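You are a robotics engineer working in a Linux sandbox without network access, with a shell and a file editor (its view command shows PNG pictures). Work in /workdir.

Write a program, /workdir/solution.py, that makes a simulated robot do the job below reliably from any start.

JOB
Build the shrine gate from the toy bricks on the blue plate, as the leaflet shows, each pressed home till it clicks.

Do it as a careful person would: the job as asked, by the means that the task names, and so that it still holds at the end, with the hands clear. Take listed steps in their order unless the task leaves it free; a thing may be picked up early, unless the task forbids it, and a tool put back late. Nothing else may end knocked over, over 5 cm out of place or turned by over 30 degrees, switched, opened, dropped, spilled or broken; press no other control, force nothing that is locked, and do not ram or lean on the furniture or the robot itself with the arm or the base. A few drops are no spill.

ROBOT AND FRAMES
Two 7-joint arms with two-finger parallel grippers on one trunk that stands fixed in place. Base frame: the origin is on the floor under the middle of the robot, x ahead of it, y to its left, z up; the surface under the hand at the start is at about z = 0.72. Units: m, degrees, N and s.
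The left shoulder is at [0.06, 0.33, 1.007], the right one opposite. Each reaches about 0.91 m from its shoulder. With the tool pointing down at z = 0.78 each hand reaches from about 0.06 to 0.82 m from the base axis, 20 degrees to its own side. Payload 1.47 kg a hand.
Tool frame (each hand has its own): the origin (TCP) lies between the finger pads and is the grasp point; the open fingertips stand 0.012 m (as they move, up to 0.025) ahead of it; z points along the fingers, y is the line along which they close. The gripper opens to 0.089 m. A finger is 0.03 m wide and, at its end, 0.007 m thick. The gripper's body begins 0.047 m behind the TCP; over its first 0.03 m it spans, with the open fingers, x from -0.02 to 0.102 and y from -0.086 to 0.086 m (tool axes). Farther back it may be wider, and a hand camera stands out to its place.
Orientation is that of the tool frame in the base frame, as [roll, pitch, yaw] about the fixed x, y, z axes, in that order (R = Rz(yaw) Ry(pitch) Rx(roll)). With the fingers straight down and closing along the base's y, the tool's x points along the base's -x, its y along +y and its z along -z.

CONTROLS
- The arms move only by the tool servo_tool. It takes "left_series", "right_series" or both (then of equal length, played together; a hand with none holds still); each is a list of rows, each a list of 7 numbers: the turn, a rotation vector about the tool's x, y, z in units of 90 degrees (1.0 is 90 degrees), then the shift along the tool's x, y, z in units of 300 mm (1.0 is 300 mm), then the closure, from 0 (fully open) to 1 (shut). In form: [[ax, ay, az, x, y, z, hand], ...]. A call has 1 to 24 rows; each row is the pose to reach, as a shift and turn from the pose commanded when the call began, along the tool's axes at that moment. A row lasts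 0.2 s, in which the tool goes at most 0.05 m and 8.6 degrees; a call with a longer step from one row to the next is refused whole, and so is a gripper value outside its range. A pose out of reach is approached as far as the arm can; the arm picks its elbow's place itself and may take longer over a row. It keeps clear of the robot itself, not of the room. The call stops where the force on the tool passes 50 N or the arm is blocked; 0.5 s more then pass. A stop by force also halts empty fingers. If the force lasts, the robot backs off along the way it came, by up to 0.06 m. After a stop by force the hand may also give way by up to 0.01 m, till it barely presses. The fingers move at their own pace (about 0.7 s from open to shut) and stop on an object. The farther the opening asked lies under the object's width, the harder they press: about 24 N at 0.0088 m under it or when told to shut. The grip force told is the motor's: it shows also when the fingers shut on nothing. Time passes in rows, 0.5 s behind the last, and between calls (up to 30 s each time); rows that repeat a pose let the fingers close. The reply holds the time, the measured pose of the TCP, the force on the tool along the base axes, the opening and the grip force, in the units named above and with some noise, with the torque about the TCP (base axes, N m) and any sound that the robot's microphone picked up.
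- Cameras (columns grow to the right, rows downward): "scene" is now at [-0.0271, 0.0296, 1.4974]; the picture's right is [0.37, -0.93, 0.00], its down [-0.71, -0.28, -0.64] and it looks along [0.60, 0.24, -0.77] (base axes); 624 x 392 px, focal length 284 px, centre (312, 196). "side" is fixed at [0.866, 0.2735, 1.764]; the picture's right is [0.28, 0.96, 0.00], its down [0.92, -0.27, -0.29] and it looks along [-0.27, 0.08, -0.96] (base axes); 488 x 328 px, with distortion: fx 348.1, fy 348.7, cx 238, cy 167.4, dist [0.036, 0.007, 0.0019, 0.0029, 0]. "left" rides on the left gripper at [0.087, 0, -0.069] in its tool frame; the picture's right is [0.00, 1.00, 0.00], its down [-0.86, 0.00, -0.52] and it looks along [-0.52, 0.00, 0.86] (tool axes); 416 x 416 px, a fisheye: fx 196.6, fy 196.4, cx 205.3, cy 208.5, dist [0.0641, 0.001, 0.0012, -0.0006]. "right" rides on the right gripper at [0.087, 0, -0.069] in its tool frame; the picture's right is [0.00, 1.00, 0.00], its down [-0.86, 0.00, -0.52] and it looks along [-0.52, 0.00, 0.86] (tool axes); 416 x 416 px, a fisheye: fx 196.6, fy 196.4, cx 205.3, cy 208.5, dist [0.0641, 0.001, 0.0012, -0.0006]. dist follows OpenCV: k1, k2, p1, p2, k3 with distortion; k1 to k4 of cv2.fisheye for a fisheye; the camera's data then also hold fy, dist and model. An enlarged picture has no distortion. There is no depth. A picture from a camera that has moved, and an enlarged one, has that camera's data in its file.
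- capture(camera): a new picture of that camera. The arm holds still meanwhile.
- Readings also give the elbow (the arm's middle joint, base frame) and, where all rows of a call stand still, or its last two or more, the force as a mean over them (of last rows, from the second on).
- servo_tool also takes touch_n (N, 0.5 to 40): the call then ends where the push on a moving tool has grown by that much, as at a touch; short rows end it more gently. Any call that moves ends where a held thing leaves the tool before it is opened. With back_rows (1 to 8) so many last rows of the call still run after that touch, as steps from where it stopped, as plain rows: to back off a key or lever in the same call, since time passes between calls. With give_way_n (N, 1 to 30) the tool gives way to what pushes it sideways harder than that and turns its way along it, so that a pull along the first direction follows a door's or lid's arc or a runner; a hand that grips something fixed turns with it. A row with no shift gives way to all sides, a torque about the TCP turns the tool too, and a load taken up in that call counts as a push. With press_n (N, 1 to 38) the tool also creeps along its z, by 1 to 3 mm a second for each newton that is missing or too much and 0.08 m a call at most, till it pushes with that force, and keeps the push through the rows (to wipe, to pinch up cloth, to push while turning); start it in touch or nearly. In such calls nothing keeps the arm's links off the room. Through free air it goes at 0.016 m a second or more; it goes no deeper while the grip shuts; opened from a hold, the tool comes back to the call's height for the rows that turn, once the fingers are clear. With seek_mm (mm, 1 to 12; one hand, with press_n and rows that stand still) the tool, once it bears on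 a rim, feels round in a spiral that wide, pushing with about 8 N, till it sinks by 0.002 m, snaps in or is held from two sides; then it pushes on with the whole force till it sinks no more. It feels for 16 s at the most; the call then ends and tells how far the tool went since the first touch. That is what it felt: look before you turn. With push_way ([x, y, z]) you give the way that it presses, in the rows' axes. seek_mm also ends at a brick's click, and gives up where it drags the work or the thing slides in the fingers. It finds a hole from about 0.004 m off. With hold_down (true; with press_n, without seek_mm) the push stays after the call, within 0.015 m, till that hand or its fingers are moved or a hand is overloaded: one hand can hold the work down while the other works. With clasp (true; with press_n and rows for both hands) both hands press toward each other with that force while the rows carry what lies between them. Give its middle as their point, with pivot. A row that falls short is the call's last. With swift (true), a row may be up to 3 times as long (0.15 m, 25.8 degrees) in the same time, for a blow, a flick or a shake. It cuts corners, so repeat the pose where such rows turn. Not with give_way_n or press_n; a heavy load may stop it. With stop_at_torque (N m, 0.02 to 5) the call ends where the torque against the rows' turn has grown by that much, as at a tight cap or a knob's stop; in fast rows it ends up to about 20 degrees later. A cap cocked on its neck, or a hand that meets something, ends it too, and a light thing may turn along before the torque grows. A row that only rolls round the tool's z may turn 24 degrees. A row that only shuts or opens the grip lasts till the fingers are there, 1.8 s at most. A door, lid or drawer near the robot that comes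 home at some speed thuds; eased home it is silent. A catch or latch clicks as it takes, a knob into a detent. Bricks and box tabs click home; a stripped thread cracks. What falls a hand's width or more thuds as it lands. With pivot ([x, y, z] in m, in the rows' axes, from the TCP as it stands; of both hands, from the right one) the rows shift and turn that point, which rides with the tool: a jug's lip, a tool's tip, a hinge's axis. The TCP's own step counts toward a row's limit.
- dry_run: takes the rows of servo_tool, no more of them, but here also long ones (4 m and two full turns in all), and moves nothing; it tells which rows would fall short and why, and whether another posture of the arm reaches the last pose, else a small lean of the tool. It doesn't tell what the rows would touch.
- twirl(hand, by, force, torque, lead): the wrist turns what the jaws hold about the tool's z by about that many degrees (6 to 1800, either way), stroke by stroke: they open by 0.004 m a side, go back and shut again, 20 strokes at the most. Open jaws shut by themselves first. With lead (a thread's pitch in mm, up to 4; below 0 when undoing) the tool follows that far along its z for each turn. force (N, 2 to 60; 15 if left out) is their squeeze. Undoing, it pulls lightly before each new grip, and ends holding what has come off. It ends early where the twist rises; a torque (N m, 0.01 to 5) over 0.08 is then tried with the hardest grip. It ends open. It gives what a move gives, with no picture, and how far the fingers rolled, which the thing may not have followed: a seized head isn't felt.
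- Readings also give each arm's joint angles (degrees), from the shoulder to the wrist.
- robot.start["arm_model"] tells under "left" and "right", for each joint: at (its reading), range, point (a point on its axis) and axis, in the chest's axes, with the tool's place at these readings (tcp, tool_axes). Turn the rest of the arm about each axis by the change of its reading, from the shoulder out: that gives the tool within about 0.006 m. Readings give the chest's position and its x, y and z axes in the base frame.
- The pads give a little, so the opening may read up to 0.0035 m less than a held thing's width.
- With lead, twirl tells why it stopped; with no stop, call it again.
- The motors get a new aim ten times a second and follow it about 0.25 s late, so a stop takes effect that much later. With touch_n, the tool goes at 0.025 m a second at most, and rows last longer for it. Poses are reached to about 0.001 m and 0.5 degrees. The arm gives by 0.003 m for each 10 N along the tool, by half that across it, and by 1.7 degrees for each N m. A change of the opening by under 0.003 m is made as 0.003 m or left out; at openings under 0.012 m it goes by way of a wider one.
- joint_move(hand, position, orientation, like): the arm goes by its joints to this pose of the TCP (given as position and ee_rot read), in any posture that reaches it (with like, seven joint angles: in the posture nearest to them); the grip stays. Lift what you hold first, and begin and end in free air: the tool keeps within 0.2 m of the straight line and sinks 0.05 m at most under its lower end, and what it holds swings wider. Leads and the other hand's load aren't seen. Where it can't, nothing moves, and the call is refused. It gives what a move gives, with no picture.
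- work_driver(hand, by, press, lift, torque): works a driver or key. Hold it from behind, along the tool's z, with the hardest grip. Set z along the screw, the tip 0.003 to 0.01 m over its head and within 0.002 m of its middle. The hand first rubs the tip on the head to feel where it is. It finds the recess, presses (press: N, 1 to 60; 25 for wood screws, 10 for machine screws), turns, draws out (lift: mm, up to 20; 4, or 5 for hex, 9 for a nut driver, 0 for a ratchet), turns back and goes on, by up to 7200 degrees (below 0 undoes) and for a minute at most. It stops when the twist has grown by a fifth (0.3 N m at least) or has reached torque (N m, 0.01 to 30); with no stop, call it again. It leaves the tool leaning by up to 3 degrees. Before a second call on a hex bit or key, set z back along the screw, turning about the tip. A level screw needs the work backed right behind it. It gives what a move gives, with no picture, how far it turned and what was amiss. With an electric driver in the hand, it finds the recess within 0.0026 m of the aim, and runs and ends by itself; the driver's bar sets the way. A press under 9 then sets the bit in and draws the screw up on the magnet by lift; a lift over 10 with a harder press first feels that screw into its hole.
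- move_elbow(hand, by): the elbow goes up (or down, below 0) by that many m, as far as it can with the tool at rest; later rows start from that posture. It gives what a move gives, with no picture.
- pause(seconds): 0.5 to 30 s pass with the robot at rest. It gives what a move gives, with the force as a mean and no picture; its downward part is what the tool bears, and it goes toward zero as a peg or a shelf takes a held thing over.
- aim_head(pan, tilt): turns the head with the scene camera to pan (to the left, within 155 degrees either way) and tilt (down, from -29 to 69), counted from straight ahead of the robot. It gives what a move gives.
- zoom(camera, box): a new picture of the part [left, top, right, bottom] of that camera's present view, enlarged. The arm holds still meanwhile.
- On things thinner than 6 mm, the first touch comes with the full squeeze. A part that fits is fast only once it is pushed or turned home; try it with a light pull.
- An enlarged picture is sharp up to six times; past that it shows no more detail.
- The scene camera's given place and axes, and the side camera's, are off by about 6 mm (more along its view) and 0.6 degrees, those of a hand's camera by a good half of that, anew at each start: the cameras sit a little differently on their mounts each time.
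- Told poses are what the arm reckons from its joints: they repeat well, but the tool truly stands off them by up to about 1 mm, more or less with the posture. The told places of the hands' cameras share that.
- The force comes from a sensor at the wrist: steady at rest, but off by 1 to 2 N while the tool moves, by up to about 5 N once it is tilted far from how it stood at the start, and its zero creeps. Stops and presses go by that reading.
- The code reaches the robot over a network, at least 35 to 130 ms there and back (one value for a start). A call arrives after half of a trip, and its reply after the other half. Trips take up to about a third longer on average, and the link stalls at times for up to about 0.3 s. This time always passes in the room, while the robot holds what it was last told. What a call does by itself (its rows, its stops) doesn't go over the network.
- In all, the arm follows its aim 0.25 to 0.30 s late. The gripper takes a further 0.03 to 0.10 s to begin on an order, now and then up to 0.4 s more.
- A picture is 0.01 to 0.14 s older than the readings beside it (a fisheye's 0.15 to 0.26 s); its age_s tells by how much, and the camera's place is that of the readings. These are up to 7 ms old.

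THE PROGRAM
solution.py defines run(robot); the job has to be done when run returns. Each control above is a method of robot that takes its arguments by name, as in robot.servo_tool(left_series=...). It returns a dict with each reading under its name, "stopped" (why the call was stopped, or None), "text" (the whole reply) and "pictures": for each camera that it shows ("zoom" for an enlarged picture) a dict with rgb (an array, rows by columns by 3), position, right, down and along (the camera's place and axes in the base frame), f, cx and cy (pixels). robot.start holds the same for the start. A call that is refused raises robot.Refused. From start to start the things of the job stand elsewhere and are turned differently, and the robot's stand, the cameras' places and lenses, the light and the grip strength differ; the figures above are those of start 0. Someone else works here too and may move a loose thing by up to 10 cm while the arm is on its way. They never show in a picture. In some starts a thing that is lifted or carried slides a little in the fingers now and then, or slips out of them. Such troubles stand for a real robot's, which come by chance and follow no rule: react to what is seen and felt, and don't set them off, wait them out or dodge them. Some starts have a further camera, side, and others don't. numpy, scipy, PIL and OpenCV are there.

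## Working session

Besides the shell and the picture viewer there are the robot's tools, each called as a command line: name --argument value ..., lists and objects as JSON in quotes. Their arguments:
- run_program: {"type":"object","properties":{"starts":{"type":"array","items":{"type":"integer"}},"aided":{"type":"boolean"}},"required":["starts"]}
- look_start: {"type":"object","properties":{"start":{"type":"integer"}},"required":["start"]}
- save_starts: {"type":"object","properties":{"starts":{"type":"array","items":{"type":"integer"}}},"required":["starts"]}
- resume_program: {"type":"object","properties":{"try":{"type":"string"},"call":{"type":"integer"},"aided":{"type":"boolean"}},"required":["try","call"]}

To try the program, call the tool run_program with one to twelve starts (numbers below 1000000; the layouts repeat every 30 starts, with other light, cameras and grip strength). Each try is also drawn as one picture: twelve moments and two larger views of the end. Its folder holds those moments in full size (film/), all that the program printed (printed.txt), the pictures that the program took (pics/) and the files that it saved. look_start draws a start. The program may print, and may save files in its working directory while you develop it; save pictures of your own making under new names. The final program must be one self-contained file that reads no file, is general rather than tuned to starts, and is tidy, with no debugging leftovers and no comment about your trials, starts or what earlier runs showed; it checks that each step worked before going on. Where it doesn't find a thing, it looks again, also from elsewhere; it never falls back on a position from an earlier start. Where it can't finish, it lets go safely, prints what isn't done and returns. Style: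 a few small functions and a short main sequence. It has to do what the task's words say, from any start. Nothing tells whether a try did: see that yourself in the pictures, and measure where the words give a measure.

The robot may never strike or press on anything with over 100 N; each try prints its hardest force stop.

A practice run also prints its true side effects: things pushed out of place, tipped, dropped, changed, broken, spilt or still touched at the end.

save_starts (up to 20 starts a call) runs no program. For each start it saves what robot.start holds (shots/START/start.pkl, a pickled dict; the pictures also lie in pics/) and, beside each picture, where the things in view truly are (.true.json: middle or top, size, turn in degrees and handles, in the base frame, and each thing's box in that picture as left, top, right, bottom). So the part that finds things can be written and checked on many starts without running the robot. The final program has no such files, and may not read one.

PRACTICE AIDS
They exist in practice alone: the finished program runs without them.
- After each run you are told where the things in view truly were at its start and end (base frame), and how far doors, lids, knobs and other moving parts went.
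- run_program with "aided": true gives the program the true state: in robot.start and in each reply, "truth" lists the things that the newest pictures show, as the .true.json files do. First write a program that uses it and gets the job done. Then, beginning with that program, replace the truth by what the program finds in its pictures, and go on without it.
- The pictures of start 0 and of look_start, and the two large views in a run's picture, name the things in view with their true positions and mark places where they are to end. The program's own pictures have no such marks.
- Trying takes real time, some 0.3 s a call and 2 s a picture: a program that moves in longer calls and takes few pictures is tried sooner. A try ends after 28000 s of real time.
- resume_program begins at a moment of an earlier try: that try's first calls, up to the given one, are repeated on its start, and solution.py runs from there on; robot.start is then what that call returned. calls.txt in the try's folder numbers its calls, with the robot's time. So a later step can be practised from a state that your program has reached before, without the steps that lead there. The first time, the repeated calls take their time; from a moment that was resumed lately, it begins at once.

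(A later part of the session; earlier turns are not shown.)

```bash
cd /workdir && cat src/d_scene.py src/e_build.py
```

```text
# ---------------------------------------------------------------- what lies where

CELL = 0.0025
MAP_X, MAP_Y = np.arange(0.25, 1.0, CELL), np.arange(-0.25, 0.92, CELL)
CELLS = grid(MAP_X, MAP_Y, [TABLE + 0.008])
SURE = 0.5


@dataclass(eq=False)
class Piece:
    kind: Kind
    pose: np.ndarray

    @property
    def model(self):
        return self.kind.model.at(self.pose)


def colour_map(views):
    """The colour of each cell of the table, as the wide views agree on it. Glare only bleaches, so hues count more."""
    votes = np.zeros((len(COLOURS), len(CELLS)))
    for view in views:
        if view.fisheye:
            seen = np.flatnonzero(view.sees(CELLS))
            votes[view.read(colour_labels(view.rgb), view.project(CELLS[seen])), seen] += 1
    votes = votes.reshape(-1, len(MAP_X), len(MAP_Y))
    votes[-1] += ~votes.any(0)
    thing = (votes[0] <= 0.25 * votes.sum(0)) | (votes[1:4].max(0) >= 0.5 * votes.sum(0))
    weighted = ndimage.uniform_filter(votes * thing, (1, 5, 5)) * np.array([0, 4, 4, 4, 2, 1, 0.7])[:, None, None]
    return np.array(COLOURS)[weighted.argmax(0) * thing]


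def patches(colours, colour):
    """The patches of a colour that have table around them, as (level pose, length, width)."""
    labels, count = ndimage.label(ndimage.binary_opening(colours == colour, np.ones((3, 3))))
    found = []
    for index in range(1, count + 1):
        patch = labels == index
        if 0.0003 < patch.sum() * CELL ** 2 < 0.02:
            around = cv2.dilate(patch.astype(np.uint8), np.ones((11, 11))) > patch
            middle, sides, angle = cv2.minAreaRect(CELLS[patch.ravel(), :2].astype(np.float32))
            if (colours[around] == "wood").mean() > 0.3 and norm(middle - SHOULDER[:2]) < 0.92:
                yaw = angle * DEG + np.pi / 2 * (sides[1] > sides[0])
                found.append((level(*middle, TABLE, yaw), max(sides) + CELL, min(sides) + CELL))
    return found


def footprint(model, margin):
    """The cells of the map under a placed model."""
    outline = cv2.convexHull(np.rint((model.points[:, 1::-1] - (MAP_Y[0], MAP_X[0])) / CELL).astype(np.int32))
    mask = cv2.fillConvexPoly(np.zeros((len(MAP_X), len(MAP_Y)), np.uint8), outline, 1)
    return cv2.dilate(mask, np.ones((2 * round(margin / CELL) + 1,) * 2)) > 0


def identify(views, colour, place, length, width):
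    """The piece that explains a coloured patch best, as (support, piece)."""
    fits = [(0, None)]
    for kind in LOOSE_KINDS:
        if kind.colour == colour and abs(kind.length - length) < 0.018 and abs(kind.width - width) < 0.016:
            turns = np.arange(0, 90, 10) if kind.symmetry == 4 else grid((0, 180)[:3 - kind.symmetry], spread(8, 4)).sum(1)
            score, fit = match_on_table(views, kind.model, place, 0.008, turns * DEG, keep=3 if kind.sloped else 1)
            fits.append((score, Piece(kind, fit)))
    return max(fits, key=lambda item: item[0])


class Scene:
    """The base plate with what is built on it, the loose pieces and the room around other things."""

    def __init__(self):
        self.base, self.built, self.loose, self.room = None, [], [], None

    @property
    def gate(self):
        return sum((step.kind.model.at(step.seat) for step in self.built), BASE.model)

    @property
    def top(self):
        return TABLE + max(self.gate.points[:, 2].max(), 0.032)

    def find_base(self, views, slack=ON_TABLE):
        colours = colour_map(views)
        fits = [match_on_table(views, self.gate, place, 0.016, spread(6 * DEG, 2 * DEG), slack, keep=1)
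                for place, length, width in patches(colours, "blue") if 0.11 < length < 0.21 and 0.04 < width < 0.11]
        if not fits:
            raise Setback("the blue plate is not in sight")
        self.base = max(fits, key=lambda item: item[0])[1]

    def find_pieces(self, views):
        gate = self.gate.at(self.base)
        for view in views:
            view.blockers = view.blockers + gate.solids
        colours, self.loose = colour_map(views), []
        colours[footprint(gate, 0.003)] = "wood"
        unknown = (colours != "wood") & ~footprint(gate, 0.01)
        for colour in ("red", "yellow", "grey", "black"):
            for patch in patches(colours, colour):
                score, piece = identify(views, colour, *patch)
                if score > 0.4:
                    self.loose.append(piece)
                    unknown &= ~footprint(piece.model, 0.01)
        self.room = ndimage.distance_transform_edt(~ndimage.binary_opening(unknown, np.ones((5, 5)))) * CELL

    def room_at(self, points):
        """Distance from the points, seen from above, to the leaflet, the toy box and whatever else is unknown."""
        index = (np.atleast_2d(points)[:, :2] - (MAP_X[0], MAP_Y[0])) / CELL
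        return ndimage.map_coordinates(self.room, index.T, order=1, mode="nearest")

    def obstacles(self, but=None):
        models = [self.gate.at(self.base)] + [piece.model for piece in self.loose if piece is not but]
        return np.concatenate([model.points[::2] for model in models])

# ---------------------------------------------------------------- planning grasps

PLAY = 0.010


def clearance(tool, solids, points):
    local = apply(inv(tool), points[norm(points[:, :2] - tool[:2, 3], axis=1) < 0.16])
    return min((local @ planes[:, :3].T + planes[:, 3]).max(1).min(initial=1) for planes in solids)


def grasp_pose(piece, along, quarter, roll, pitch, tip_height):
    """The tool's pose with its axis through the piece and its lowest fingertip at that height over the table."""
    opening = piece.kind.width + PLAY
    tool = piece.pose @ level(along, 0, 0, quarter * np.pi / 2) @ DOWN @ pose(turn=(roll, 0, 0)) @ pose(turn=(0, pitch, 0))
    tips = grid((-0.0155, 0.0155), np.array((-1, 1)) * (opening / 2 + 0.007), [tip_length(opening)])
    height = tip_height - (tips @ tool[2, :3]).min()
    back = tool[:3, 2] * (height - 0.68 * piece.kind.height) / tool[2, 2]
    return pose((*back[:2], height)) @ tool


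def building_grasps(piece, step):
    """Upright grasps from which the piece can be pressed onto its seat, as (cost, tool)."""
    kind = piece.kind
    tip_height = 0.001 if kind.height < BRICK else 0.005 if kind.sloped else 0.007
    for quarter in range(0, 4, 1 if kind.symmetry == 4 else 2):
        if kind.symmetry == 4:
            for shift in (-0.002, 0.002) if step.beside else (0,):
                yield 0, grasp_pose(piece, 0, quarter, 0, 0, tip_height) @ pose((shift, 0, 0))
        else:
            yield 0, grasp_pose(piece, -0.006 * kind.sloped, quarter, 0, 0, tip_height)


def fetching_grasps(piece):
    """Grasps, leaning if need be, that are good enough to bring the piece to a better place."""
    kind = piece.kind
    alongs = [-0.008] if kind.sloped else spread(kind.length / 2 - PITCH, PITCH)
    rolls = spread(22 if kind.height == BRICK else 2, 2)
    for along, quarter, roll, pitch in itertools.product(
            alongs, range(0, 4, 1 if kind.symmetry == 4 else 2), rolls, range(-15, 46, 5)):
        tip_height = 0.0015 if roll or pitch or kind.height < BRICK else 0.007
        yield abs(pitch) / 10 + abs(roll) / 3 + abs(along) * 60, grasp_pose(
            piece, along, quarter, roll * DEG, pitch * DEG, tip_height)


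def best_grasp(scene, piece, grasps):
    """The cheapest grasp that is in reach and clear of everything else, as (cost, piece, tool), or None."""
    hand, others, best = hand_model(piece.kind.width + PLAY) + CAMERA_BLOCK, scene.obstacles(but=piece), None
    for cost, tool in sorted(grasps, key=lambda item: item[0]):
        if (best is None or cost < best[0]) and reachable(tool):
            gap = clearance(tool, hand.solids, others)
            cost += (max(0, 0.008 - gap) * 1000 + max(0, 0.015 - scene.room_at(apply(tool, hand.points)).min()) * 300
                     + (to_polar(tool)[3] / (90 * DEG)) ** 4)
            if gap > 0.002 and (best is None or cost < best[0]):
                best = (cost, piece, tool)
    return best


def cheapest(plans):
    return min(filter(None, plans), key=lambda plan: plan[0], default=None)


def free_spot(scene, held, tool):
    """A pose of the tool that sets the held piece down, level, where there is room and reach."""
    placed, others, options = tool @ held.pose, scene.obstacles(), []
    upright = level(0, 0, 0, yaw_of(placed))
    solids = (hand_model(held.kind.width + PLAY) + held.model).solids
    for radius, bearing in grid(np.arange(0.46, 0.67, 0.02), spread(50 * DEG, 2.5 * DEG)):
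        spot = level(*SHOULDER[:2], TABLE, bearing) @ level(radius, 0, 0, -azimuth(placed[:3, 3])) @ upright
        target, room = spot @ inv(held.pose), scene.room_at(spot[:3, 3])[0]
        if room > 0.07 and reachable(target):
            gap = min(clearance(target, solids, others), clearance(spot, held.kind.model.solids, others) - 0.012)
            options.append((min(gap, 0.02) * 30 + min(room, 0.13) * 5 - norm(spot[:2, 3] - placed[:2, 3]), target))
    if not options:
        raise Setback("there is no room to set the piece down")
    return max(options, key=lambda item: item[0])[1]


# ---------------------------------------------------------------- the job

IN_HAND = (0.004, 0.001, 0.001, 0.03 * DEG, 0.3 * DEG, 0.3 * DEG)
NEAR = (0.01, 0.01, 0.0002, 0.03 * DEG, 0.03 * DEG, 10 * DEG)
PRESS_FORCE = {4: 20, 8: 32, 12: 38}


class Builder:
    def __init__(self, robot):
        self.robot, self.arm, self.scene, self.held = robot, Arm(robot, "left"), Scene(), None
        self.eye = Eye(robot, self.arm)

    def get_ready(self):
        """Take the right arm out of the way and lift the left hand over the leaflet."""
        right = Arm(self.robot, "right")
        radius, _, height, swivel, *_ = to_polar(right.tcp, right.shoulder)
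        right.move(raised(right.tcp, 1.08 - height))
        right.move(right.path(level(*right.shoulder[:2], 0, -0.1 - azimuth(right.tcp[:3, 3], right.shoulder))
                              @ level(*-right.shoulder[:2], 0) @ right.tcp, [1])[0])
        self.arm.move(raised(self.arm.tcp, 1.1 - self.arm.tcp[2, 3]))
        self.arm.move(from_polar((0.52, 15 * DEG, 1.1, 90 * DEG * np.sign(to_polar(self.arm.tcp)[3]), 0, 0)))

    def overview(self):
        """Wide and enlarged pictures of the table from three places."""
        views, side = [], np.sign(azimuth(self.arm.tcp[:3, 3])) or 1
        for bearing in np.array((24, 0, -24)) * side * DEG:
            self.arm.move(from_polar((0.58, bearing, 1.03, 0, 0, -12 * DEG)), settle=2)
            views += [self.eye.wide(), self.eye.look_at(grid((0.46, 0.8), 0.33 + 0.5 * bearing + spread(0.18, 0.18), [TABLE]), 0)]
        return views

    def calibrate(self):
        """Look at the base plate from far and near to learn how the camera really sits; then find the pieces."""
        views = self.overview()
        self.scene.find_base(views)
        sightings, base = views[1::2], self.scene.base
        for swivel, radius in ((-70, 0.0), (70, 0.0)):
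            tool = from_polar((min(0.66, norm(base[:2, 3] - SHOULDER[:2]) + radius), azimuth(base[:3, 3]), 0.85, swivel * DEG, 0, 0))
            self.arm.move(tool, settle=2)
            self.arm.note(self.robot.move_elbow(hand="left", by=0.2))
            self.arm.move(tool, settle=2)
            sightings.append(self.eye.look_at(apply(base, BASE.model.points)))
        fits = [(view, *match_on_table([view], BASE.model, base, 0.012, spread(2 * DEG, DEG), FREE, 1)) for view in sightings]
        good = [(view, fit) for view, score, fit in fits if score > SURE]
        if len(good) < 3 or self.eye.calibrate(good, level(*base[:2, 3], TABLE, yaw_of(base))) > 2.5:
            raise Setback("the pictures of the base plate do not agree")
        for view in views:
            view.pose = view.told @ self.eye.mount
        self.survey(views)

    def survey(self, views=None):
        if views is None:
            self.rise()
            views = self.overview()
        self.scene.find_base(views)
        self.scene.find_pieces(views)

    def rise(self, height=None):
        height = self.scene.top + 0.055 if height is None else height
        if self.arm.aim[2, 3] < height - 0.003:
            self.arm.move(raised(self.arm.aim, height - self.arm.aim[2, 3]))

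    def travel(self, target):
        """Go over everything on the table to a pose, turning the hand where there is more room."""
        arm, scene = self.arm, self.scene
        way = np.array(arm.path(target, np.linspace(0, 1, 40)))[:, :3, 3]
        beside_gate = (abs(apply(inv(scene.base), way)[:, :2]) < (0.19, 0.14)).all(1).any()
        height = max(scene.top if beside_gate else TABLE + 0.03, target[2, 3] - 0.052) + 0.052
        self.rise(height)
        start, end = to_polar(arm.aim), to_polar(raised(target, height - target[2, 3]))
        rooms = scene.room_at(way[[0, -1]])
        if rooms.min() < 0.12 and abs(start[3] - end[3]) > 30 * DEG:
            arm.move(from_polar(np.r_[(start[:3] + end[:3]) / 2, (start, end)[rooms.argmin()][3:]]))
        if height > target[2, 3] + 0.003:
            arm.move(from_polar(end))
        arm.move(target, settle=2)

    def pick(self, piece, tool):
        arm, kind = self.arm, piece.kind
        arm.closure = 1 - (kind.width + PLAY) / FULL_OPENING
        self.travel(tool @ pose((0, 0, -0.05)))
        view = self.eye.look_at(piece.model.points, 25)
        score, found = match_on_table([view], kind.model, piece.pose, 0.006, spread(4 * DEG, 4 * DEG), NEAR, 1)
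        if score < SURE:
            raise Setback(f"the {kind.name} is not where it was seen")
        found = level(*found[:2, 3], TABLE, yaw_of(found))
        tool, piece.pose = found @ inv(piece.pose) @ tool, found
        arm.move(tool @ pose((0, 0, -0.03)))
        if arm.approach(tool, touch=4, stride=0.004) and arm.tcp[2, 3] > tool[2, 3] + 0.003:
            raise Setback("a finger met something on the way down")
        grasp_height = arm.tcp[2, 3]
        arm.grip(0)
        self.scene.loose.remove(piece)
        self.held = Piece(kind, inv(raised(tool, grasp_height - tool[2, 3])) @ piece.pose)
        self.check_hold()
        self.rise(TABLE + 0.082)
        self.check_hold()

    def check_hold(self):
        if self.arm.width < self.held.kind.width / 2:
            name, self.held = self.held.kind.name, None
            raise Setback(f"the {name} is not in the fingers")

    def put_down(self):
        arm, held = self.arm, self.held
        tool = free_spot(self.scene, held, arm.aim)
        self.travel(raised(tool, 0.045))
        self.check_hold()
        arm.move(raised(tool, 0.015))
        arm.approach(raised(tool, -0.003), touch=2.5)
        placed = arm.tcp @ held.pose
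        arm.grip(held.kind.width + PLAY)
        self.scene.loose.append(Piece(held.kind, level(*placed[:2, 3], TABLE, yaw_of(placed))))
        self.held = None
        arm.move(arm.aim @ pose((0, 0, -0.045)))

    def fetch(self, step):
        """Get a piece for this step into the hand, first bringing it nearer or clearing its neighbours if need be."""
        scene = self.scene
        for _ in range(4):
            wanted = [piece for piece in scene.loose if piece.kind is step.kind]
            if not wanted:
                raise Setback(f"no {step.kind.name} is in sight")
            plans = [best_grasp(scene, piece, building_grasps(piece, step)) for piece in wanted]
            plan = cheapest((cost + 10 * norm(tool[:2, 3] - scene.base[:2, 3]), piece, tool)
                            for cost, piece, tool in filter(None, plans))
            if plan:
                return self.pick(*plan[1:])
            neighbours = [piece for piece in scene.loose if piece not in wanted
                          and clearance(wanted[0].pose, step.kind.model.solids, piece.model.points) < 0.02]
            plan = (cheapest(best_grasp(scene, piece, fetching_grasps(piece)) for piece in wanted)
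                    or cheapest(best_grasp(scene, piece, fetching_grasps(piece)) for piece in neighbours))
            if not plan:
                break
            self.pick(*plan[1:])
            self.put_down()
        raise Setback(f"the {step.kind.name} cannot be gripped")

    def seating_pose(self, step):
        """The tool's pose that seats the held piece, the way round that keeps the fingers off its neighbour."""
        kind, seat = step.kind, self.scene.base @ step.seat
        tools = [seat @ level(0, 0, 0, turn) @ inv(self.held.pose) for turn in (0, np.pi)[:kind.symmetry]]
        if kind.symmetry == 4:
            tools += [seat @ level(0, 0, 0, turn) @ inv(self.held.pose) for turn in (np.pi / 2, -np.pi / 2)]
            tools = [tool for tool in tools if abs(tool[:3, 0] @ seat[:3, 0]) > 0.7]
        return min(tools, key=lambda tool: abs(to_polar(tool)[3] - to_polar(self.arm.aim)[3])
                   - 3000 * step.beside * (inv(seat) @ tool)[0, 3])

    def sight(self, step, reach):
        """Measure, in one picture, where the piece is in the fingers and where the gate stands."""
        scene, held = self.scene, self.held
        around = np.r_[apply(self.arm.tcp, held.model.points), apply(scene.base @ step.seat, step.kind.model.points)]
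        view = self.eye.look_at(around, 20)
        tool, steps = self.arm.tcp, spread(reach, 0.002)
        shifts = grid(steps, [0], steps) @ tool[:3, :3].T
        guesses = [tool @ pose(turn=(0, pitch, 0)) @ held.pose for pitch in spread(reach * 16, 4 * DEG)]
        start = search([view], held.kind.model, guesses, shifts, 0.001)[0]
        found = refine([view], held.kind.model, start, IN_HAND, anchor=tool @ held.pose)
        if support([view], held.kind.model, found) < SURE:
            raise Setback(f"the {held.kind.name} does not sit in the fingers as it should")
        held.pose = inv(tool) @ found
        view.blockers += held.kind.model.at(found).solids
        score, base = match_on_table([view], scene.gate, scene.base, reach, [0], NEAR, 1)
        if score < SURE:
            raise Setback("the base plate is not where it was seen")
        scene.base = base

    def place(self, step):
        arm, scene = self.arm, self.scene
        self.travel(raised(self.seating_pose(step), 0.045))
        self.check_hold()
        self.sight(step, 0.008)
        for _ in range(4):
            aside = scene.base[:3, 0] * np.sign(step.along) * 0.0012 * step.beside
            arm.move(pose(aside) @ raised(self.seating_pose(step), 0.028))
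            arm.approach(pose(aside) @ raised(self.seating_pose(step), 0.009), touch=4, stride=0.004)
            self.check_hold()
            self.sight(step, 0.002)
            tool = self.seating_pose(step)
            arm.move(raised(tool, 0.0075), settle=1)
            arm.approach(raised(tool, -0.002), touch=3, stride=0.001)
            arm.press(PRESS_FORCE[step.studs], 10)
            clicked = arm.clicked
            arm.press(1, 8)
            if clicked:
                break
            arm.move(raised(arm.aim, 0.012))
        else:
            raise Setback(f"the {step.kind.name} does not click home")
        arm.grip(step.kind.width + PLAY)
        scene.built.append(step)
        self.held = None
        arm.move(raised(arm.aim, 0.05), settle=1)
        self.inspect(step)

    def inspect(self, step):
        scene = self.scene
        view = self.eye.look_at(apply(scene.base @ step.seat, step.kind.model.points), 30)
        score, scene.base = match_on_table([view], scene.gate, scene.base, 0.004, [0], NEAR, 1)
        support([view], step.kind.model, scene.base @ step.seat)

    def build(self, step):
        for _ in range(3):
            try:
                self.fetch(step)
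                return self.place(step)
            except Setback as setback:
                print(f"Trying again: {setback}.")
                if self.held:
                    self.put_down()
                self.survey()
        raise Setback(f"the {step.kind.name} could not be built in")


def run(robot):
    builder = Builder(robot)
    try:
        builder.get_ready()
        builder.calibrate()
        for step in LEAFLET:
            builder.build(step)
        print("The shrine gate is built.")
    except Setback as setback:
        print(f"Not done: {setback}.")
    builder.rise(1.0)
```

```bash
cd /workdir && cat dev/mk.sh dev/debug.py dev/rep.py dev/exp.py dev/t3.py dev/truth.py
```

```text
#!/bin/bash
cd /workdir
cat src/a_models.py src/b_vision.py src/c_arm.py src/d_scene.py src/e_build.py > solution.py
for f in "$@"; do cat dev/$f.py >> solution.py; done
python3 -c "import ast;ast.parse(open('solution.py').read())" && wc -l solution.py


# ======== debugging layer (development only)
import pickle as _pk, time as _tm, os as _os
np.set_printoptions(precision=2, suppress=True, linewidth=200)
_U = np.array([1e3] * 3 + [1 / DEG] * 3)
class _Proxy:
    def __init__(s, robot):
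        s._r = robot; s.start = robot.start; s.Refused = robot.Refused; s.log = []; s.states = []; s.n = 0; s.truth = robot.start.get('truth'); s.time = 0
    def __getattr__(s, name):
        f = getattr(s._r, name)
        def call(**kw):
            r = f(**kw); s.n += 1; s.time = r.get('time', s.time)
            if r.get('pictures'): s.truth = r.get('truth')
            s.log.append((name, kw, r)); s.states.append(_state()); return r
        return call
_P = None; _B = None
_KINDS = [BASE, *LOOSE_KINDS]
def _state():
    b = _B
    if b is None or not hasattr(b, 'eye'): return None
    pc = lambda p: p and (_KINDS.index(p.kind), p.pose.copy())
    return dict(base=b.scene.base, built=len(b.scene.built), loose=[pc(p) for p in b.scene.loose], room=b.scene.room, held=pc(b.held), mount=b.eye.mount, closure=b.arm.closure)
_init = Builder.__init__
def _dinit(s, robot):
    global _B
    _B = s; _init(s, robot)
Builder.__init__ = _dinit
def _resume(robot, folder, call, state_at=None):
    start, log, states = _pk.load(open(f'/workdir/{folder}/log.pkl', 'rb'))
    now = robot.start; robot.start = start; b = Builder(robot)
    b.arm.note(now if 'left_position' in now else [r for _, _, r in log[:call] if 'left_position' in r][-1]); b.arm.aim = b.arm.tcp
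    st = states[(state_at or call) - 1]; pc = lambda p: p and Piece(_KINDS[p[0]], p[1])
    b.scene.base, b.scene.built, b.scene.loose, b.scene.room = st['base'], LEAFLET[:st['built']], [pc(p) for p in st['loose']], st['room']
    b.held, b.eye.mount, b.arm.closure = pc(st['held']), st['mount'], st['closure']
    robot.log, robot.states, robot.n = log[:call], states[:call], call
    return b
def _say(*a): print(f'[{_P.n} {_P.time:.0f}s]', *a)
def _draw(view, model, M, tag):
    im = cv2.resize(view.rgb.astype(np.uint8), None, fx=2, fy=2, interpolation=cv2.INTER_CUBIC)
    seen, px, n = view.edges(model.at(M))
    for u in px * 2 + .5: cv2.circle(im, tuple(u.round().astype(int)), 1, (0, 255, 0), -1)
    cv2.imwrite(f'ov_{_P.n:03d}_{tag}.jpg', im[..., ::-1])
_support = support
_last = []
def support(views, model, M):
    q = _support(views, model, M)
    if len(views) == 1:
        _last.append(f'{q:.2f}'); _draw(views[0], model, M, len(_last))
    return q
_send = Arm.send
def _dsend(s, poses, **o):
    _send(s, poses, **o); r = _P.log[-1][2]
    if o or s.stopped or r.get('heard') or len(poses) == 1:
        d = s.tcp[:3, 3] - poses[-1][:3, 3]
        _say('   ', o, 'z=%.4f' % s.tcp[2, 3], 'd', d * 1e3, 'F', s.force, 'w', s.width, (s.stopped or '')[:45], r.get('heard') or '')
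Arm.send = _dsend
def _wrap(cls, name, post=None, pre=None):
    f = getattr(cls, name)
    def g(s, *a, **k):
        _last.clear(); c = pre(s, *a) if pre else None; t = _tm.process_time()
        try: r = f(s, *a, **k)
        except Setback as e:
            if post: _say(name, 'FAILED', e, _last)
            raise
        if post: _say(name, post(s, c, r, *a), _last, 'cpu %.1f' % (_tm.process_time() - t))
        return r
    setattr(cls, name, g)
_wrap(Eye, 'calibrate', lambda s, c, r, *a: f'rms {r:.2f} {vector_of(s.mount) * _U}')
_wrap(Scene, 'find_base', lambda s, c, r, *a: f'{s.base[:3, 3] * 1e3} {yaw_of(s.base) / DEG:.1f}')
_wrap(Scene, 'find_pieces', lambda s, c, r, *a: ' '.join(f"{p.kind.name.replace(' ', '')}({p.pose[0, 3]:.3f},{p.pose[1, 3]:.3f},{yaw_of(p.pose) / DEG:.0f})" for p in s.loose))
_wrap(Builder, 'pick', lambda s, c, r, p, t: f'moved {vector_of(inv(c) @ p.pose) * _U} w {s.arm.width}',
      lambda s, p, t: (_say('PICK', p.kind.name, p.pose[:2, 3] * 1e3, 'polar', to_polar(t) * [1e3, 1 / DEG, 1e3, 1 / DEG, 1 / DEG, 1 / DEG]), p.pose.copy())[1])
_wrap(Builder, 'sight', lambda s, c, r, *a: f'held {vector_of(inv(c[0]) @ s.held.pose) * _U} base {vector_of(inv(c[1]) @ s.scene.base) * _U} z {s.scene.base[2, 3]:.4f} seat z {s.seating_pose(a[0])[2, 3]:.4f}',
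      lambda s, *a: (s.held.pose.copy(), s.scene.base.copy()))
_wrap(Builder, 'inspect', lambda s, c, r, *a: f'base {vector_of(inv(c) @ s.scene.base) * _U}', lambda s, *a: s.scene.base.copy())
_wrap(Builder, 'build', None, lambda s, st: _say('==== STEP', LEAFLET.index(st), st.kind.name))
_wrap(Builder, 'put_down', lambda s, c, r, *a: f'{s.scene.loose[-1].pose[:2, 3] * 1e3}')
_approach = Arm.approach
_run = run
def run(robot):
    global _P
    _P = _Proxy(robot)
    try: _run(_P)
    finally:
        _pk.dump((_P.start, _P.log, _P.states), open('log.pkl', 'wb')); _say('end; cpu %.0f' % _tm.process_time())
import sys;sys.path.insert(0,'/workdir/dev')
from t3 import *
U=np.array([1e3]*3+[1/DEG]*3)
KINDS=[BASE,*LOOSE_KINDS]
pal=np.array([(200,170,110),(0,0,255),(255,0,0),(255,255,0),(0,0,0),(130,130,130),(255,255,255)],np.uint8)
T=lambda r:pose(r['left_position'],Rotation.from_euler('xyz',r['left_ee_rot'],degrees=True).as_rotvec())
class Run:
    def __init__(s,name):
        d=pickle.load(open(f'/workdir/runs/{name}/log.pkl','rb'));s.start,s.log=d[:2];s.states=d[2] if len(d)>2 else None
    def reading(s,call): return [r for _,_,r in s.log[:call] if 'left_position' in r][-1]
    def view(s,call,mount=None):
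        r=s.reading(call);mount=s.states[-1]['mount'] if mount is None else mount
        return View(list(s.log[call-1][2]['pictures'].values())[0],mount,hand_model(r['left_gripper_width']).at(T(r)).solids)
    def survey(s,call,mount=None,n=3):
        idx=[i+1 for i in range(call) if s.log[i][0]=='capture'][-n:]
        return [s.view(j,mount) for i in idx for j in (i,i+1)]
    def scene(s,call):
        st=s.states[call-1];sc=Scene();sc.base,sc.built,sc.room=st['base'],LEAFLET[:st['built']],st['room']
        sc.loose=[Piece(KINDS[k],p) for k,p in st['loose']];sc.held=st['held'] and Piece(KINDS[st['held'][0]],st['held'][1]);return sc
def cmap(vs): return pal[np.vectorize(COLOURS.index)(colour_map(vs))][::-1,::-1]
def draw(v,items,k=2):
    im=cv2.resize(v.rgb.astype(np.uint8),None,fx=k,fy=k,interpolation=cv2.INTER_CUBIC)
    for m,M in items:
        seen,px,n=v.edges(m.at(M))
        for u in px*k+(k-1)/2: cv2.circle(im,tuple(u.round().astype(int)),1 if k>1 else 0,(0,255,0),-1)
    return im
def save(ims,cols,out='/workdir/dev/m1.png'):
    h=max(i.shape[0] for i in ims);w=max(i.shape[1] for i in ims);M=np.zeros((h*-(-len(ims)//cols),w*cols,3),np.uint8)
    for k,i in enumerate(ims): M[k//cols*h:,k%cols*w:][:i.shape[0],:i.shape[1]]=i
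    cv2.imwrite(out,M[...,::-1])

def _run(robot):
    arm=Arm(robot,'left');arm.closure=1;T0=arm.tcp.copy();out=[]
    rng=np.random.default_rng(1);cmd=T0.copy()
    for k in range(60):
        t=pose(np.r_[rng.uniform(-1.5,1.5,2)*1e-3,rng.uniform(0,0.003)+0.006*(k%2)*(k>=30)])@T0
        d=inv(cmd)@t;cmd=t
        arm.note(robot.servo_tool(left_series=[[*map(float,turn_of(d)/(np.pi/2)),*map(float,d[:3,3]/0.3),1]]*6))
        out.append((t,arm.tcp))
    _pk.dump(out,open('q.pkl','wb'))
import sys,pickle,time;sys.path.insert(0,'dev')
exec(''.join(open(f'src/{f}.py').read() for f in ('a_models','b_vision','c_arm','d_scene')))
from truth import things
np.set_printoptions(precision=2,suppress=True,linewidth=170)
def mk(l,mount=np.eye(4),w=0.0887):
    M=np.eye(4);M[:3,:3]=l[4];M[:3,3]=l[3]
    return View(l[1],mount,hand_model(w).at(M).solids)
NAMES={'grey two':GREY,'red two-by-two':RED,'yellow':YELLOW,'building plate':TIE,'eight brick':LINTEL,'four':RIDGE,'slop':SLOPE}
def compare(loose,T):
    out=[];used=set()
    for t in T:
        k=[v for n,v in NAMES.items() if n in t['name']]
        if not k: continue
        c=[(norm(p.pose[:2,3]-t['centre'][:2]),p) for p in loose]
        d,p=min(c,key=lambda a:a[0])
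        if d>0.015 or p.kind is not k[0]: out.append(f"MISS {t['name']} {t['centre']} ({p.kind.name} {d:.3f})");continue
        used.add(id(p));sy=p.kind.symmetry
        out.append(f"{d*1e3:.1f}/{wrap(sy*(yaw_of(p.pose)-t['yaw']*DEG))/sy/DEG:.0f}")
    out+=[f'EXTRA {p.kind.name} {p.pose[:2,3]}' for p in loose if id(p) not in used]
    return ' '.join(out)
if __name__=='__main__':
  ims=[]
  _id=identify
  def identify(*a):
    r=_id(*a);print(f'{a[1][0]}{a[3]*1e3:.0f}x{a[4]*1e3:.0f}:{r[0]:.2f}',end=' ');return r
  for s in (0,31,37,42,53,54):
    log=pickle.load(open(f'runs/008_start{s}/log.pkl','rb'));t0=time.time()
    vs=[mk(l) for l in log];sc=Scene();sc.find_base(vs[:6]);t1=time.time()
    sight=[]
    for v in [vs[1],vs[3],vs[5]]+vs[6:]:
        q,M=match_on_table([v],BASE.model,sc.base,0.012,spread(2*DEG,1*DEG),FREE,keep=1);print(round(q,2),end=' ')
        if q>.6: sight.append((v,M))
    e=Eye.__new__(Eye);r=e.calibrate(sight,level(*sc.base[:2,3],TABLE,yaw_of(sc.base)))
    print(s,'rms',round(r,2),vector_of(e.mount)*([1e3]*3+[1/DEG]*3));t2=time.time()
    pickle.dump(e.mount,open(f'dev/mount{s}.pkl','wb'))
    vs=[mk(l,e.mount) for l in log[:6]];sc.find_base(vs);sc.find_pieces(vs)
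    print('\n ',compare(sc.loose,things(s%30)),round(t1-t0,1),round(t2-t1,1),round(time.time()-t2,1))
    im=np.dstack([np.minimum(sc.room*2000,200).astype(np.uint8)]*3)
    for p in sc.loose: im[footprint(p.model,0)]=(0,0,255)
    im[footprint(sc.gate.at(sc.base),0)]=(255,0,0);ims.append(im[::-1,::-1])
  cv2.imwrite('dev/m1.png',np.vstack([np.hstack(ims[:3]),np.hstack(ims[3:])]))
import pickle,json,glob,numpy as np
def things(i):
    th={}
    for f in glob.glob(f'/workdir/shots/{i}/pics/*.true.json'):
        for t in json.load(open(f))['things']:
            th[(t['name'],tuple(t['centre']))]=t
    return list(th.values())
```

View /workdir/start0/pics/000_scene.png

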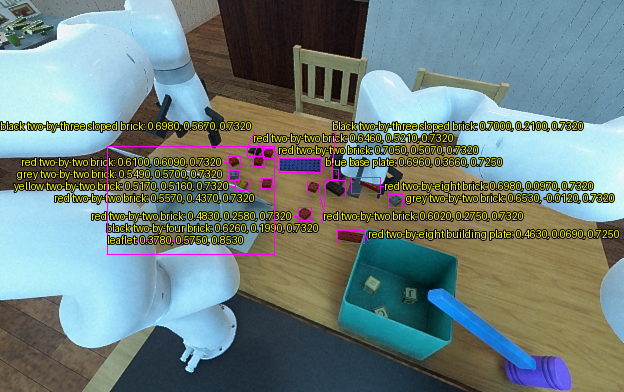

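```bash
cd /workdir && ls runs && cat runs/010_start0/printed.txt | cut -c1-220 | head -90; cat dev/exp1.py | head -70
```

```text
003_start4
004_start4
005_start4
006_start4
007_start4
008_start0
008_start31
008_start37
008_start42
008_start53
008_start54
009_start2
009_start7
010_start0
011_start0
012_start0
013_start0
014_start0
015_start0
[14 24s] find_base [697.33 366.97 720.02] 110.0 [] cpu 2.4
[23 43s] calibrate rms 0.16 [-1.6  -0.54  1.2  -0.27  0.18  0.04] [] cpu 0.0
[23 43s] find_base [695.64 366.95 719.83] 110.0 [] cpu 2.2
[23 43s] find_pieces red2x8plate(0.464,0.070,102) red2x2brick(0.482,0.258,160) red2x2brick(0.557,0.438,107) red2x2brick(0.602,0.275,86) red2x2brick(0.610,0.610,61) red2x2brick(0.646,0.522,101) red2x8brick(0.699,0.098,76)
[23 43s] ==== STEP 0 grey 2x2 brick
[23 43s] PICK grey 2x2 brick [548.89 570.64] polar [544.9   26.21 750.87   1.44   0.01  -0.02]
[29 62s]     {'touch_n': 4} z=0.7512 d [-0.33  0.05  0.52] F [0.1, 0.0, -0.1] w 0.042  
[30 63s]     {} z=0.7513 d [-0.2   0.03  0.41] F [0.0, 0.0, -0.2] w 0.0317  
[31 64s] pick moved [-0.68 -0.08 -0.18 -0.01  0.02 -0.19] w 0.0317 ['0.85'] cpu 0.2
[34 71s] sight held [-0.47  0.01 -0.03 -0.    0.36 -0.08] base [-0.11  0.01 -0.02 -0.   -0.01 -0.01] z 0.7198 seat z 0.7575 ['0.73', '0.96'] cpu 0.2
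[36 74s]     {'touch_n': 4} z=0.7663 d [-0.02  0.36 -0.16] F [-0.1, -0.1, -0.3] w 0.0317  
[37 74s] sight held [ 0.02 -0.01  0.1   0.    0.14 -0.03] base [-0.1   0.22 -0.01  0.    0.    0.  ] z 0.7198 seat z 0.7573 ['0.75', '0.91'] cpu 0.2
[39 77s]     {'touch_n': 3} z=0.7617 d [0.28 0.23 6.35] F [-0.1, 0.1, 0.0] w 0.0317 stopped in row 7 (left hand): the force on th 
[40 80s]     {'press_n': 20, 'give_way_n': 1} z=0.7572 d [ 2.9 -0.1 -4.5] F [-2.8, -0.3, 20.3] w 0.0317  click
[41 82s]     {'press_n': 1, 'give_way_n': 1} z=0.7577 d [-5.6 -0.5  0.5] F [0.9, 0.1, 2.2] w 0.0317  
[42 83s]     {} z=0.7570 d [-1.1 -0.3 -0.7] F [0.2, -0.1, 0.1] w 0.0425  
[44 84s] inspect base [-0.21  2.73 -0.04  0.02 -0.01  0.14] ['0.94', '0.89'] cpu 0.3
[44 84s] ==== STEP 1 grey 2x2 brick
[44 84s] PICK grey 2x2 brick [653.45 -11.35] polar [684.6  -29.91 750.16   0.81  -0.    -0.06]
[49 94s]     {'touch_n': 4} z=0.7516 d [ 0.18 -0.89  0.91] F [0.0, -0.3, 0.0] w 0.0425  
[50 95s]     {} z=0.7511 d [-0.5  0.3 -0.5] F [0.0, -0.1, 0.2] w 0.0317  
[51 96s] pick moved [ 0.05  0.42  0.53  0.06 -0.   -0.23] w 0.0317 ['0.89'] cpu 0.2
[53 100s] sight FAILED the base plate is not where it was seen ['0.76', '0.47']
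Trying again: the base plate is not where it was seen.
[57 108s]     {'touch_n': 2.5} z=0.7513 d [ 0.41 -0.07  3.13] F [-0.1, -0.1, 0.4] w 0.0317 stopped in row 9 (left hand): the force on th 
[58 109s]     {} z=0.7512 d [ 0.  -0.1 -0.1] F [0.1, -0.2, -0.1] w 0.0425  
[59 110s] put_down [599.9  353.43] [] cpu 0.7
[69 123s] find_base [692.64 365.78 720.2 ] 110.2 [] cpu 2.3
[69 123s] find_pieces red2x2brick(0.318,0.348,-87) red2x8plate(0.463,0.070,101) red2x2brick(0.557,0.438,107) red2x2brick(0.602,0.275,85) red2x2brick(0.610,0.610,61) red2x2brick(0.645,0.522,101) red2x8brick(0.699,0.098,76
[69 123s] PICK grey 2x2 brick [600.43 353.18] polar [540.92   2.46 750.85  19.75   0.02  -0.04]
[74 140s]     {'touch_n': 4} z=0.7507 d [0.13 0.02 0.01] F [0.1, 0.0, -0.1] w 0.0425  
[75 141s]     {} z=0.7509 d [0.28 0.31 0.21] F [0.1, -0.1, -0.1] w 0.0317  
[76 142s] pick moved [ 0.01  0.29 -0.17  0.05 -0.    0.24] w 0.0317 ['0.80'] cpu 0.2
[78 147s] sight held [ 0.02  1.17 -0.26  0.   -0.13  0.13] base [-0.02 -0.13 -0.13 -0.    0.    0.02] z 0.7201 seat z 0.7574 ['0.76', '0.94'] cpu 0.2
[80 150s]     {'touch_n': 4} z=0.7663 d [ 0.05  0.07 -0.14] F [0.0, 0.0, 0.0] w 0.0317  
[81 150s] sight held [ 0.03 -0.01 -0.02  0.   -0.03 -0.06] base [-0.15 -0.06 -0.07 -0.   -0.    0.05] z 0.7200 seat z 0.7574 ['0.75', '0.86'] cpu 0.2
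[83 154s]     {'touch_n': 3} z=0.7615 d [0.21 0.09 6.11] F [0.3, -0.2, 0.4] w 0.0317 stopped in row 7 (left hand): the force on th 
[84 156s]     {'press_n': 20, 'give_way_n': 1} z=0.7611 d [ 3.2  0.  -0.4] F [-2.5, 0.0, 20.4] w 0.0317  
[85 158s]     {'press_n': 1, 'give_way_n': 1} z=0.7613 d [-5.6  0.3  0.2] F [-0.6, 0.0, 2.4] w 0.0317  
[88 162s]     {'touch_n': 4} z=0.7669 d [-0.39 -0.81  0.51] F [0.2, -0.2, -0.2] w 0.0317  
[89 162s] sight held [ 0.   -0.03  0.05  0.   -0.06 -0.04] base [ 0.22  2.01 -0.09 -0.   -0.   -0.14] z 0.7199 seat z 0.7573 ['0.75', '0.86'] cpu 0.1
[91 166s]     {'touch_n': 3} z=0.7607 d [ 0.46 -0.55  5.44] F [0.3, -0.2, 0.2] w 0.0317 stopped in row 7 (left hand): the force on th 
[92 168s]     {'press_n': 20, 'give_way_n': 1} z=0.7570 d [ 2.3  0.5 -3.7] F [-1.0, -0.2, 19.3] w 0.0317  click
[93 170s]     {'press_n': 1, 'give_way_n': 1} z=0.7575 d [-5.5 -0.1  0.5] F [0.3, 0.0, 0.5] w 0.0317  
[94 171s]     {} z=0.7570 d [ 0.5  0.1 -0.5] F [0.1, -0.1, -0.1] w 0.0425  
[96 173s] inspect base [ 2.05  2.33  0.28 -0.    0.01  0.07] ['0.92', '0.89'] cpu 0.2
[96 173s] ==== STEP 2 red 2x2 brick
[96 173s] PICK red 2x2 brick [556.91 437.77] polar [508.46  12.24 750.9    4.57   0.02  -0.02]
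[102 184s]     {'touch_n': 4} z=0.7508 d [-0.04  0.17  0.11] F [0.2, -0.1, -0.1] w 0.0425  
[103 186s]     {} z=0.7506 d [-0.12  0.   -0.13] F [0.2, 0.0, 0.0] w 0.0317  
[104 187s] pick moved [-0.07  0.62 -0.21  0.02  0.02 -0.01] w 0.0317 ['0.84'] cpu 0.2
[108 194s] sight held [ 0.06  0.9   0.04  0.01 -0.1  -0.05] base [-0.62  0.18 -0.19  0.01 -0.   -0.06] z 0.7200 seat z 0.7763 ['0.72', '0.92'] cpu 0.2
[110 197s]     {'touch_n': 4} z=0.7847 d [-0.22 -0.14 -0.64] F [0.1, -0.2, -0.3] w 0.0317  
[111 197s] sight held [ 0.   -0.23  0.12  0.01 -0.07 -0.04] base [ 0.2   0.39 -0.21  0.    0.    0.01] z 0.7198 seat z 0.7760 ['0.72', '0.91'] cpu 0.2
[113 200s]     {'touch_n': 3} z=0.7805 d [ 0.76 -0.03  6.48] F [0.1, -0.2, 0.0] w 0.0317 stopped in row 7 (left hand): the force on th 
[114 203s]     {'press_n': 20, 'give_way_n': 1} z=0.7757 d [ 1.2 -0.3 -4.8] F [-0.1, -0.5, 15.3] w 0.0317  click
[115 205s]     {'press_n': 1, 'give_way_n': 1} z=0.7758 d [-4.3 -0.1  0.1] F [0.3, -1.0, 2.1] w 0.0317  
[116 206s]     {} z=0.7747 d [-0.4  0.3 -1.1] F [0.1, -0.1, -0.3] w 0.0425  
[118 207s] inspect base [ 0.81  2.09 -0.27  0.01 -0.05  0.3 ] ['0.86', '0.82'] cpu 0.1
[118 207s] ==== STEP 3 red 2x2 brick
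[118 207s] PICK red 2x2 brick [645.36 521.52] polar [615.89  18.12 750.71  -6.94   0.02  -0.01]
[123 216s]     {'touch_n': 4} z=0.7507 d [ 0.63 -0.25  0.01] F [0.0, -0.1, -0.1] w 0.0425  
[124 218s]     {} z=0.7506 d [-0.02 -0.35 -0.09] F [0.1, -0.1, 0.0] w 0.0317  
[125 219s]     {} z=0.8019 d [-0.31 -0.51 -0.1 ] F [-0.2, -0.1, -0.2] w 0.0 stopped in row 3 (left hand): the held thing  
[125 219s] pick FAILED the move was stopped: stopped in row 3 (left hand): the held thing left the tool; the commanded pose is now the measured one ['0.85']
Trying again: the move was stopped: stopped in row 3 (left hand): the held thing left the tool; the commanded pose is now the measured one.
[128 223s] put_down FAILED the red 2x2 brick is not in the fingers []
Not done: the red 2x2 brick is not in the fingers.
[129 225s] end; cpu 27
import numpy as np, pickle
from scipy.spatial.transform import Rotation as Rot
def frame(yaw,tilt=0):
    R=np.array([[np.cos(yaw),np.sin(yaw),0],[np.sin(yaw),-np.cos(yaw),0],[0,0,-1]])
    return R@Rot.from_rotvec([0,tilt,0]).as_matrix()
class Arm:
    def __init__(s,robot,side):
        s.robot=robot;s.side=side;s.r=robot.start;s.hand=0
    @property
    def p(s): return np.array(s.r[s.side+'_position'])
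    @property
    def R(s): return Rot.from_euler('xyz',s.r[s.side+'_ee_rot'],degrees=True).as_matrix()
    def rows(s,p,R,step=0.04,hand=None):
        if hand is not None: s.hand=hand
        d=s.R.T@(np.array(p)-s.p); w=Rot.from_matrix(s.R.T@R).as_rotvec()
        n=max(1,int(np.ceil(max(np.linalg.norm(d)/step,np.degrees(np.linalg.norm(w))/8.4))))
        return [list(w*k/n/(np.pi/2))+list(d*k/n/0.3)+[s.hand] for k in range(1,n+1)]
    def go(s,p,R=None,step=0.04,hand=None,**kw):
        R=s.R if R is None else R
        while True:
            rows=s.rows(p,R,step,hand)
            s.r=s.robot.servo_tool(**{s.side+'_series':rows[:24]},**kw)
            if len(rows)<=24 or s.r['stopped']: break
        s.show()
    def show(s):
        r=s.r;k=s.side
        print(r['time'],r['stopped'],r[k+'_position'],r[k+'_ee_rot'],'F',r[k+'_force'],'w',r[k+'_gripper_width'],r[k+'_grip_force'],r[k+'_joint angles'],r[k+'_elbow'],[ (a,r[a]) for a in r if not a.startswith(('left_','right_','chest','head')) and a not in('text','time','stopped','pictures','truth')])
def run(robot):
    T={}
    for t in robot.start['truth']: T.setdefault(t['name'],[]).append(t)
    L=Arm(robot,'left');Rr=Arm(robot,'right')
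    Rr.go([0.5,-0.3,1.05])
    L.r=Rr.r
    L.go(L.p*[1,1,0]+[0,0,1.1])
    L.go([0.58,0.36,1.06],frame(np.radians(90)))
    robot.capture(camera='left')
    L.go([0.58,0.36,1.0],frame(0))
    robot.capture(camera='left')
    robot.capture(camera='side')
    g=T['grey two-by-two brick'][0]; g=[t for t in T['grey two-by-two brick'] if t['centre'][1]>0.5][0]
    c=np.array(g['centre']);yaw=np.radians((g['yaw']+45)%90-45)
    L.go([c[0],c[1],0.82],frame(yaw),hand=0.45)
    robot.capture(camera='left')
    robot.zoom(camera='left',box=[150,110,266,226])
    L.go([c[0],c[1],0.749],frame(yaw))
    robot.capture(camera='left')
    robot.zoom(camera='left',box=[150,190,266,306])
    L.go(L.p,hand=1)
    L.go([c[0],c[1],0.82],frame(yaw))
    robot.capture(camera='left')
    robot.zoom(camera='left',box=[150,190,266,306])
    b=T['blue base plate'][0];a=np.radians(b['yaw']);u=np.array([np.cos(a),np.sin(a),0])
    t=np.array(b['centre'])+u*0.032
    L.go([t[0],t[1],0.79],frame(a))
    robot.capture(camera='left')
    robot.zoom(camera='left',box=[130,130,286,286])
    L.go([t[0],t[1],0.77],frame(a))
    robot.zoom(camera='left',box=[130,130,286,286])
    L.go([t[0],t[1],0.745],frame(a),touch_n=4,step=0.003)
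    print(L.r['text'])
    robot.zoom(camera='left',box=[130,130,286,286])
    L.r=robot.servo_tool(left_series=[[0,0,0,0,0,0,1]]*5,press_n=25,seek_mm=3)
    print(L.r['text'])
    robot.zoom(camera='left',box=[130,130,286,286])
    robot.capture(camera='side')
    L.go(L.p,hand=0.45)
    L.go(L.p+[0,0,0.06])
    robot.zoom(camera='left',box=[130,130,286,286])
```

```bash
cd /workdir && for r in 012 013 014; do echo == $r; cut -c1-200 runs/${r}_start0/printed.txt | head -40; done; python3 - <<'E'
import pickle
s,l,st=pickle.load(open('runs/014_start0/log.pkl','rb')) if False else (None,None,None)
E
```

```text
== 012
[14 24s] find_base [697.34 366.98 720.36] 110.0 [] cpu 2.3
[23 43s] calibrate rms 0.18 [-1.67 -0.1   1.3  -0.19  0.19  0.05] [] cpu 0.0
[23 43s] find_base [695.73 366.84 720.02] 110.0 [] cpu 2.1
[23 43s] find_pieces red2x8plate(0.463,0.070,101) red2x2brick(0.483,0.258,160) red2x2brick(0.557,0.438,107) red2x2brick(0.602,0.275,85) red2x2brick(0.610,0.610,61) red2x2brick(0.646,0.522,101) red2x8b
[23 43s] PICK grey 2x2 brick [548.99 570.55] polar [544.95  26.19 750.76   0.89   0.    -0.02]
[29 62s]     {'touch_n': 4} z=0.7507 d [-0.02 -0.71  0.02] F [0.3, 0.0, -0.1] w 0.042  
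[30 63s]     {} z=0.7508 d [-0.01 -0.23  0.11] F [0.1, -0.1, -0.1] w 0.0317  
[31 65s] pick moved [-0.04  0.9  -0.07  0.02  0.    0.43] w 0.0317 ['0.84'] cpu 0.1
[34 71s] sight held [ 0.09  0.31 -0.03  0.01 -0.09  0.04] base [ 0.26  0.37 -0.06  0.   -0.   -0.  ] z 0.7200 seat z 0.7571 ['0.73', '0.96'] cpu 0.2
[36 73s] sight held [-0.01  0.13 -0.06  0.01 -0.05  0.01] base [-0.   -0.35 -0.07  0.   -0.   -0.  ] z 0.7199 seat z 0.7570 ['0.76', '0.88'] cpu 0.1
[38 76s]     {'touch_n': 1} z=0.7614 d [-0.2   0.27  4.36] F [-0.1, -0.1, 0.1] w 0.0317 stopped in row 7 (left hand): the force on th 
[43 81s] sight held [ 0.01  0.02 -0.03  0.01 -0.01 -0.01] base [ 0.37  0.54 -0.13  0.    0.    0.01] z 0.7198 seat z 0.7570 ['0.76', '0.89'] cpu 0.1
RES [ 0.71 -0.44  4.36 -0.06 -0.18  0.05] F[-1.2  0.1  5.8] o[ 0.62 -0.58  4.26] F[-1.3  0.9 10.5] o[ 0.64 -0.5   4.36] plate [0.37 0.54 0.01] False
[45 84s]     {'touch_n': 1} z=0.7615 d [-0.24  0.67  4.55] F [0.2, 0.0, 0.1] w 0.0317 stopped in row 7 (left hand): the force on th 
[50 90s] sight held [ 0.03  0.04 -0.06  0.01  0.01 -0.06] base [-0.36 -0.32  0.11 -0.   -0.02 -0.03] z 0.7199 seat z 0.7571 ['0.75', '0.83'] cpu 0.1
RES [-0.47 -1.11  4.55 -0.07  0.31  0.03] F[-1.   0.2  5.8] o[-0.51 -1.13  4.55] F[-2.7  0.4 11.1] o[-0.49 -1.27  4.45] plate [-0.36 -0.32 -0.03] False
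[52 93s]     {'touch_n': 1} z=0.7606 d [0.38 0.12 3.48] F [-0.1, -0.1, 0.2] w 0.0317 stopped in row 8 (left hand): the force on th 
[57 99s] sight FAILED the base plate is not where it was seen ['0.75', '0.43']
[57 99s] end; cpu 14
Traceback (most recent call last):
  File "solution.py", line 989, in run
    try: _run(_P)
         ~~~~^^^^
  File "solution.py", line 1011, in _run
    arm.move(raised(tool,0.008),settle=1);b.sight(step,0.002)
                                          ~~~~~~~^^^^^^^^^^^^
  File "solution.py", line 967, in g
    try: r = f(s, *a, **k)
             ~^^^^^^^^^^^^
  File "solution.py", line 845, in sight
    raise Setback("the base plate is not where it was seen")
<run_path>.Setback: the base plate is not where it was seen
== 013
pause [ 0.   0.1  0.   0.   0.  -0. ] [0. 0. 0.]
pause [ 0.  0.  0.  0.  0. -0.] [0. 0. 0.]
pause [ 0.  0.  0.  0.  0. -0.] [0. 0. 0.]
pause [ 0.  0.  0.  0.  0. -0.] [0. 0. 0.]
pause [ 0.  0.  0.  0.  0. -0.] [0. 0. 0.]
zero [ 0.  0.  0.  0.  0. -0.] [0. 0. 0.]
zero [ 0.  0.  0.  0.  0. -0.] [0. 0. 0.]
zero [ 0.   0.1  0.   0.   0.  -0. ] [0. 0. 0.]
zero [ 0.   0.1  0.   0.   0.  -0. ] [0. 0. 0.]
y
[[ 0.   0.   0.   0.  -0.3 -0.3  0.2  0.2  0.2  0.1  0.1  0.1  0.1  0.1]
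 [ 0.   0.   0.   0.1  0.7  0.5  1.   1.   1.   2.1  2.   2.   2.   2. ]
 [ 0.   0.   0.   0.   0.   0.  -0.2  0.   0.  -0.2 -0.2 -0.2 -0.2 -0.2]
 [ 0.   0.   0.   0.   0.   0.   0.   0.   0.   0.   0.   0.   0.   0. ]
 [ 0.   0.   0.   0.   0.   0.   0.   0.   0.   0.   0.   0.   0.   0. ]
 [-0.  -0.  -0.  -0.  -0.  -0.  -0.  -0.  -0.  -0.  -0.  -0.  -0.  -0. ]]
x
[[ 0.1  0.9  1.   1.   1.   2.   2.   2.   2.   2.   3.4  3.1  3.2  3.2]
 [ 2.   2.6  2.6  2.6  2.6  2.7  2.6  2.6  2.6  2.6  2.   2.   2.1  2. ]
 [-0.2 -0.2 -0.1 -0.1 -0.1 -0.2 -0.3 -0.2 -0.2 -0.2  0.  -0.4 -0.4 -0.4]
 [ 0.   0.   0.   0.   0.   0.   0.   0.   0.   0.   0.   0.   0.   0. ]
 [ 0.   0.   0.   0.   0.   0.   0.   0.   0.   0.   0.   0.   0.   0. ]
 [-0.  -0.  -0.  -0.  -0.  -0.  -0.  -0.  -0.  -0.  -0.  -0.  -0.  -0. ]]
z
[[ 3.2  3.2  3.1  3.1  3.1  3.1  3.1  3.2  3.2  3.2  3.2  3.2  3.3  3.3]
 [ 2.   2.   2.   2.1  1.9  1.9  1.9  2.2  2.2  1.9  1.9  1.9  2.1  2.1]
 [-0.4 -0.4  0.9  0.8  1.9  1.9  1.9  2.7  2.6  3.8  3.7  3.7  4.7  4.6]
 [ 0.   0.   0.   0.   0.   0.   0.   0.   0.   0.   0.   0.   0.   0. ]
 [ 0.   0.   0.   0.   0.   0.   0.   0.   0.   0.   0.   0.   0.   0. ]
 [-0.  -0.  -0.  -0.  -0.  -0.  -0.  -0.  -0.  -0.  -0.  -0.  -0.  -0. ]]
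[61 118s] end; cpu 1
== 014
[80 110s] end; cpu 1
```

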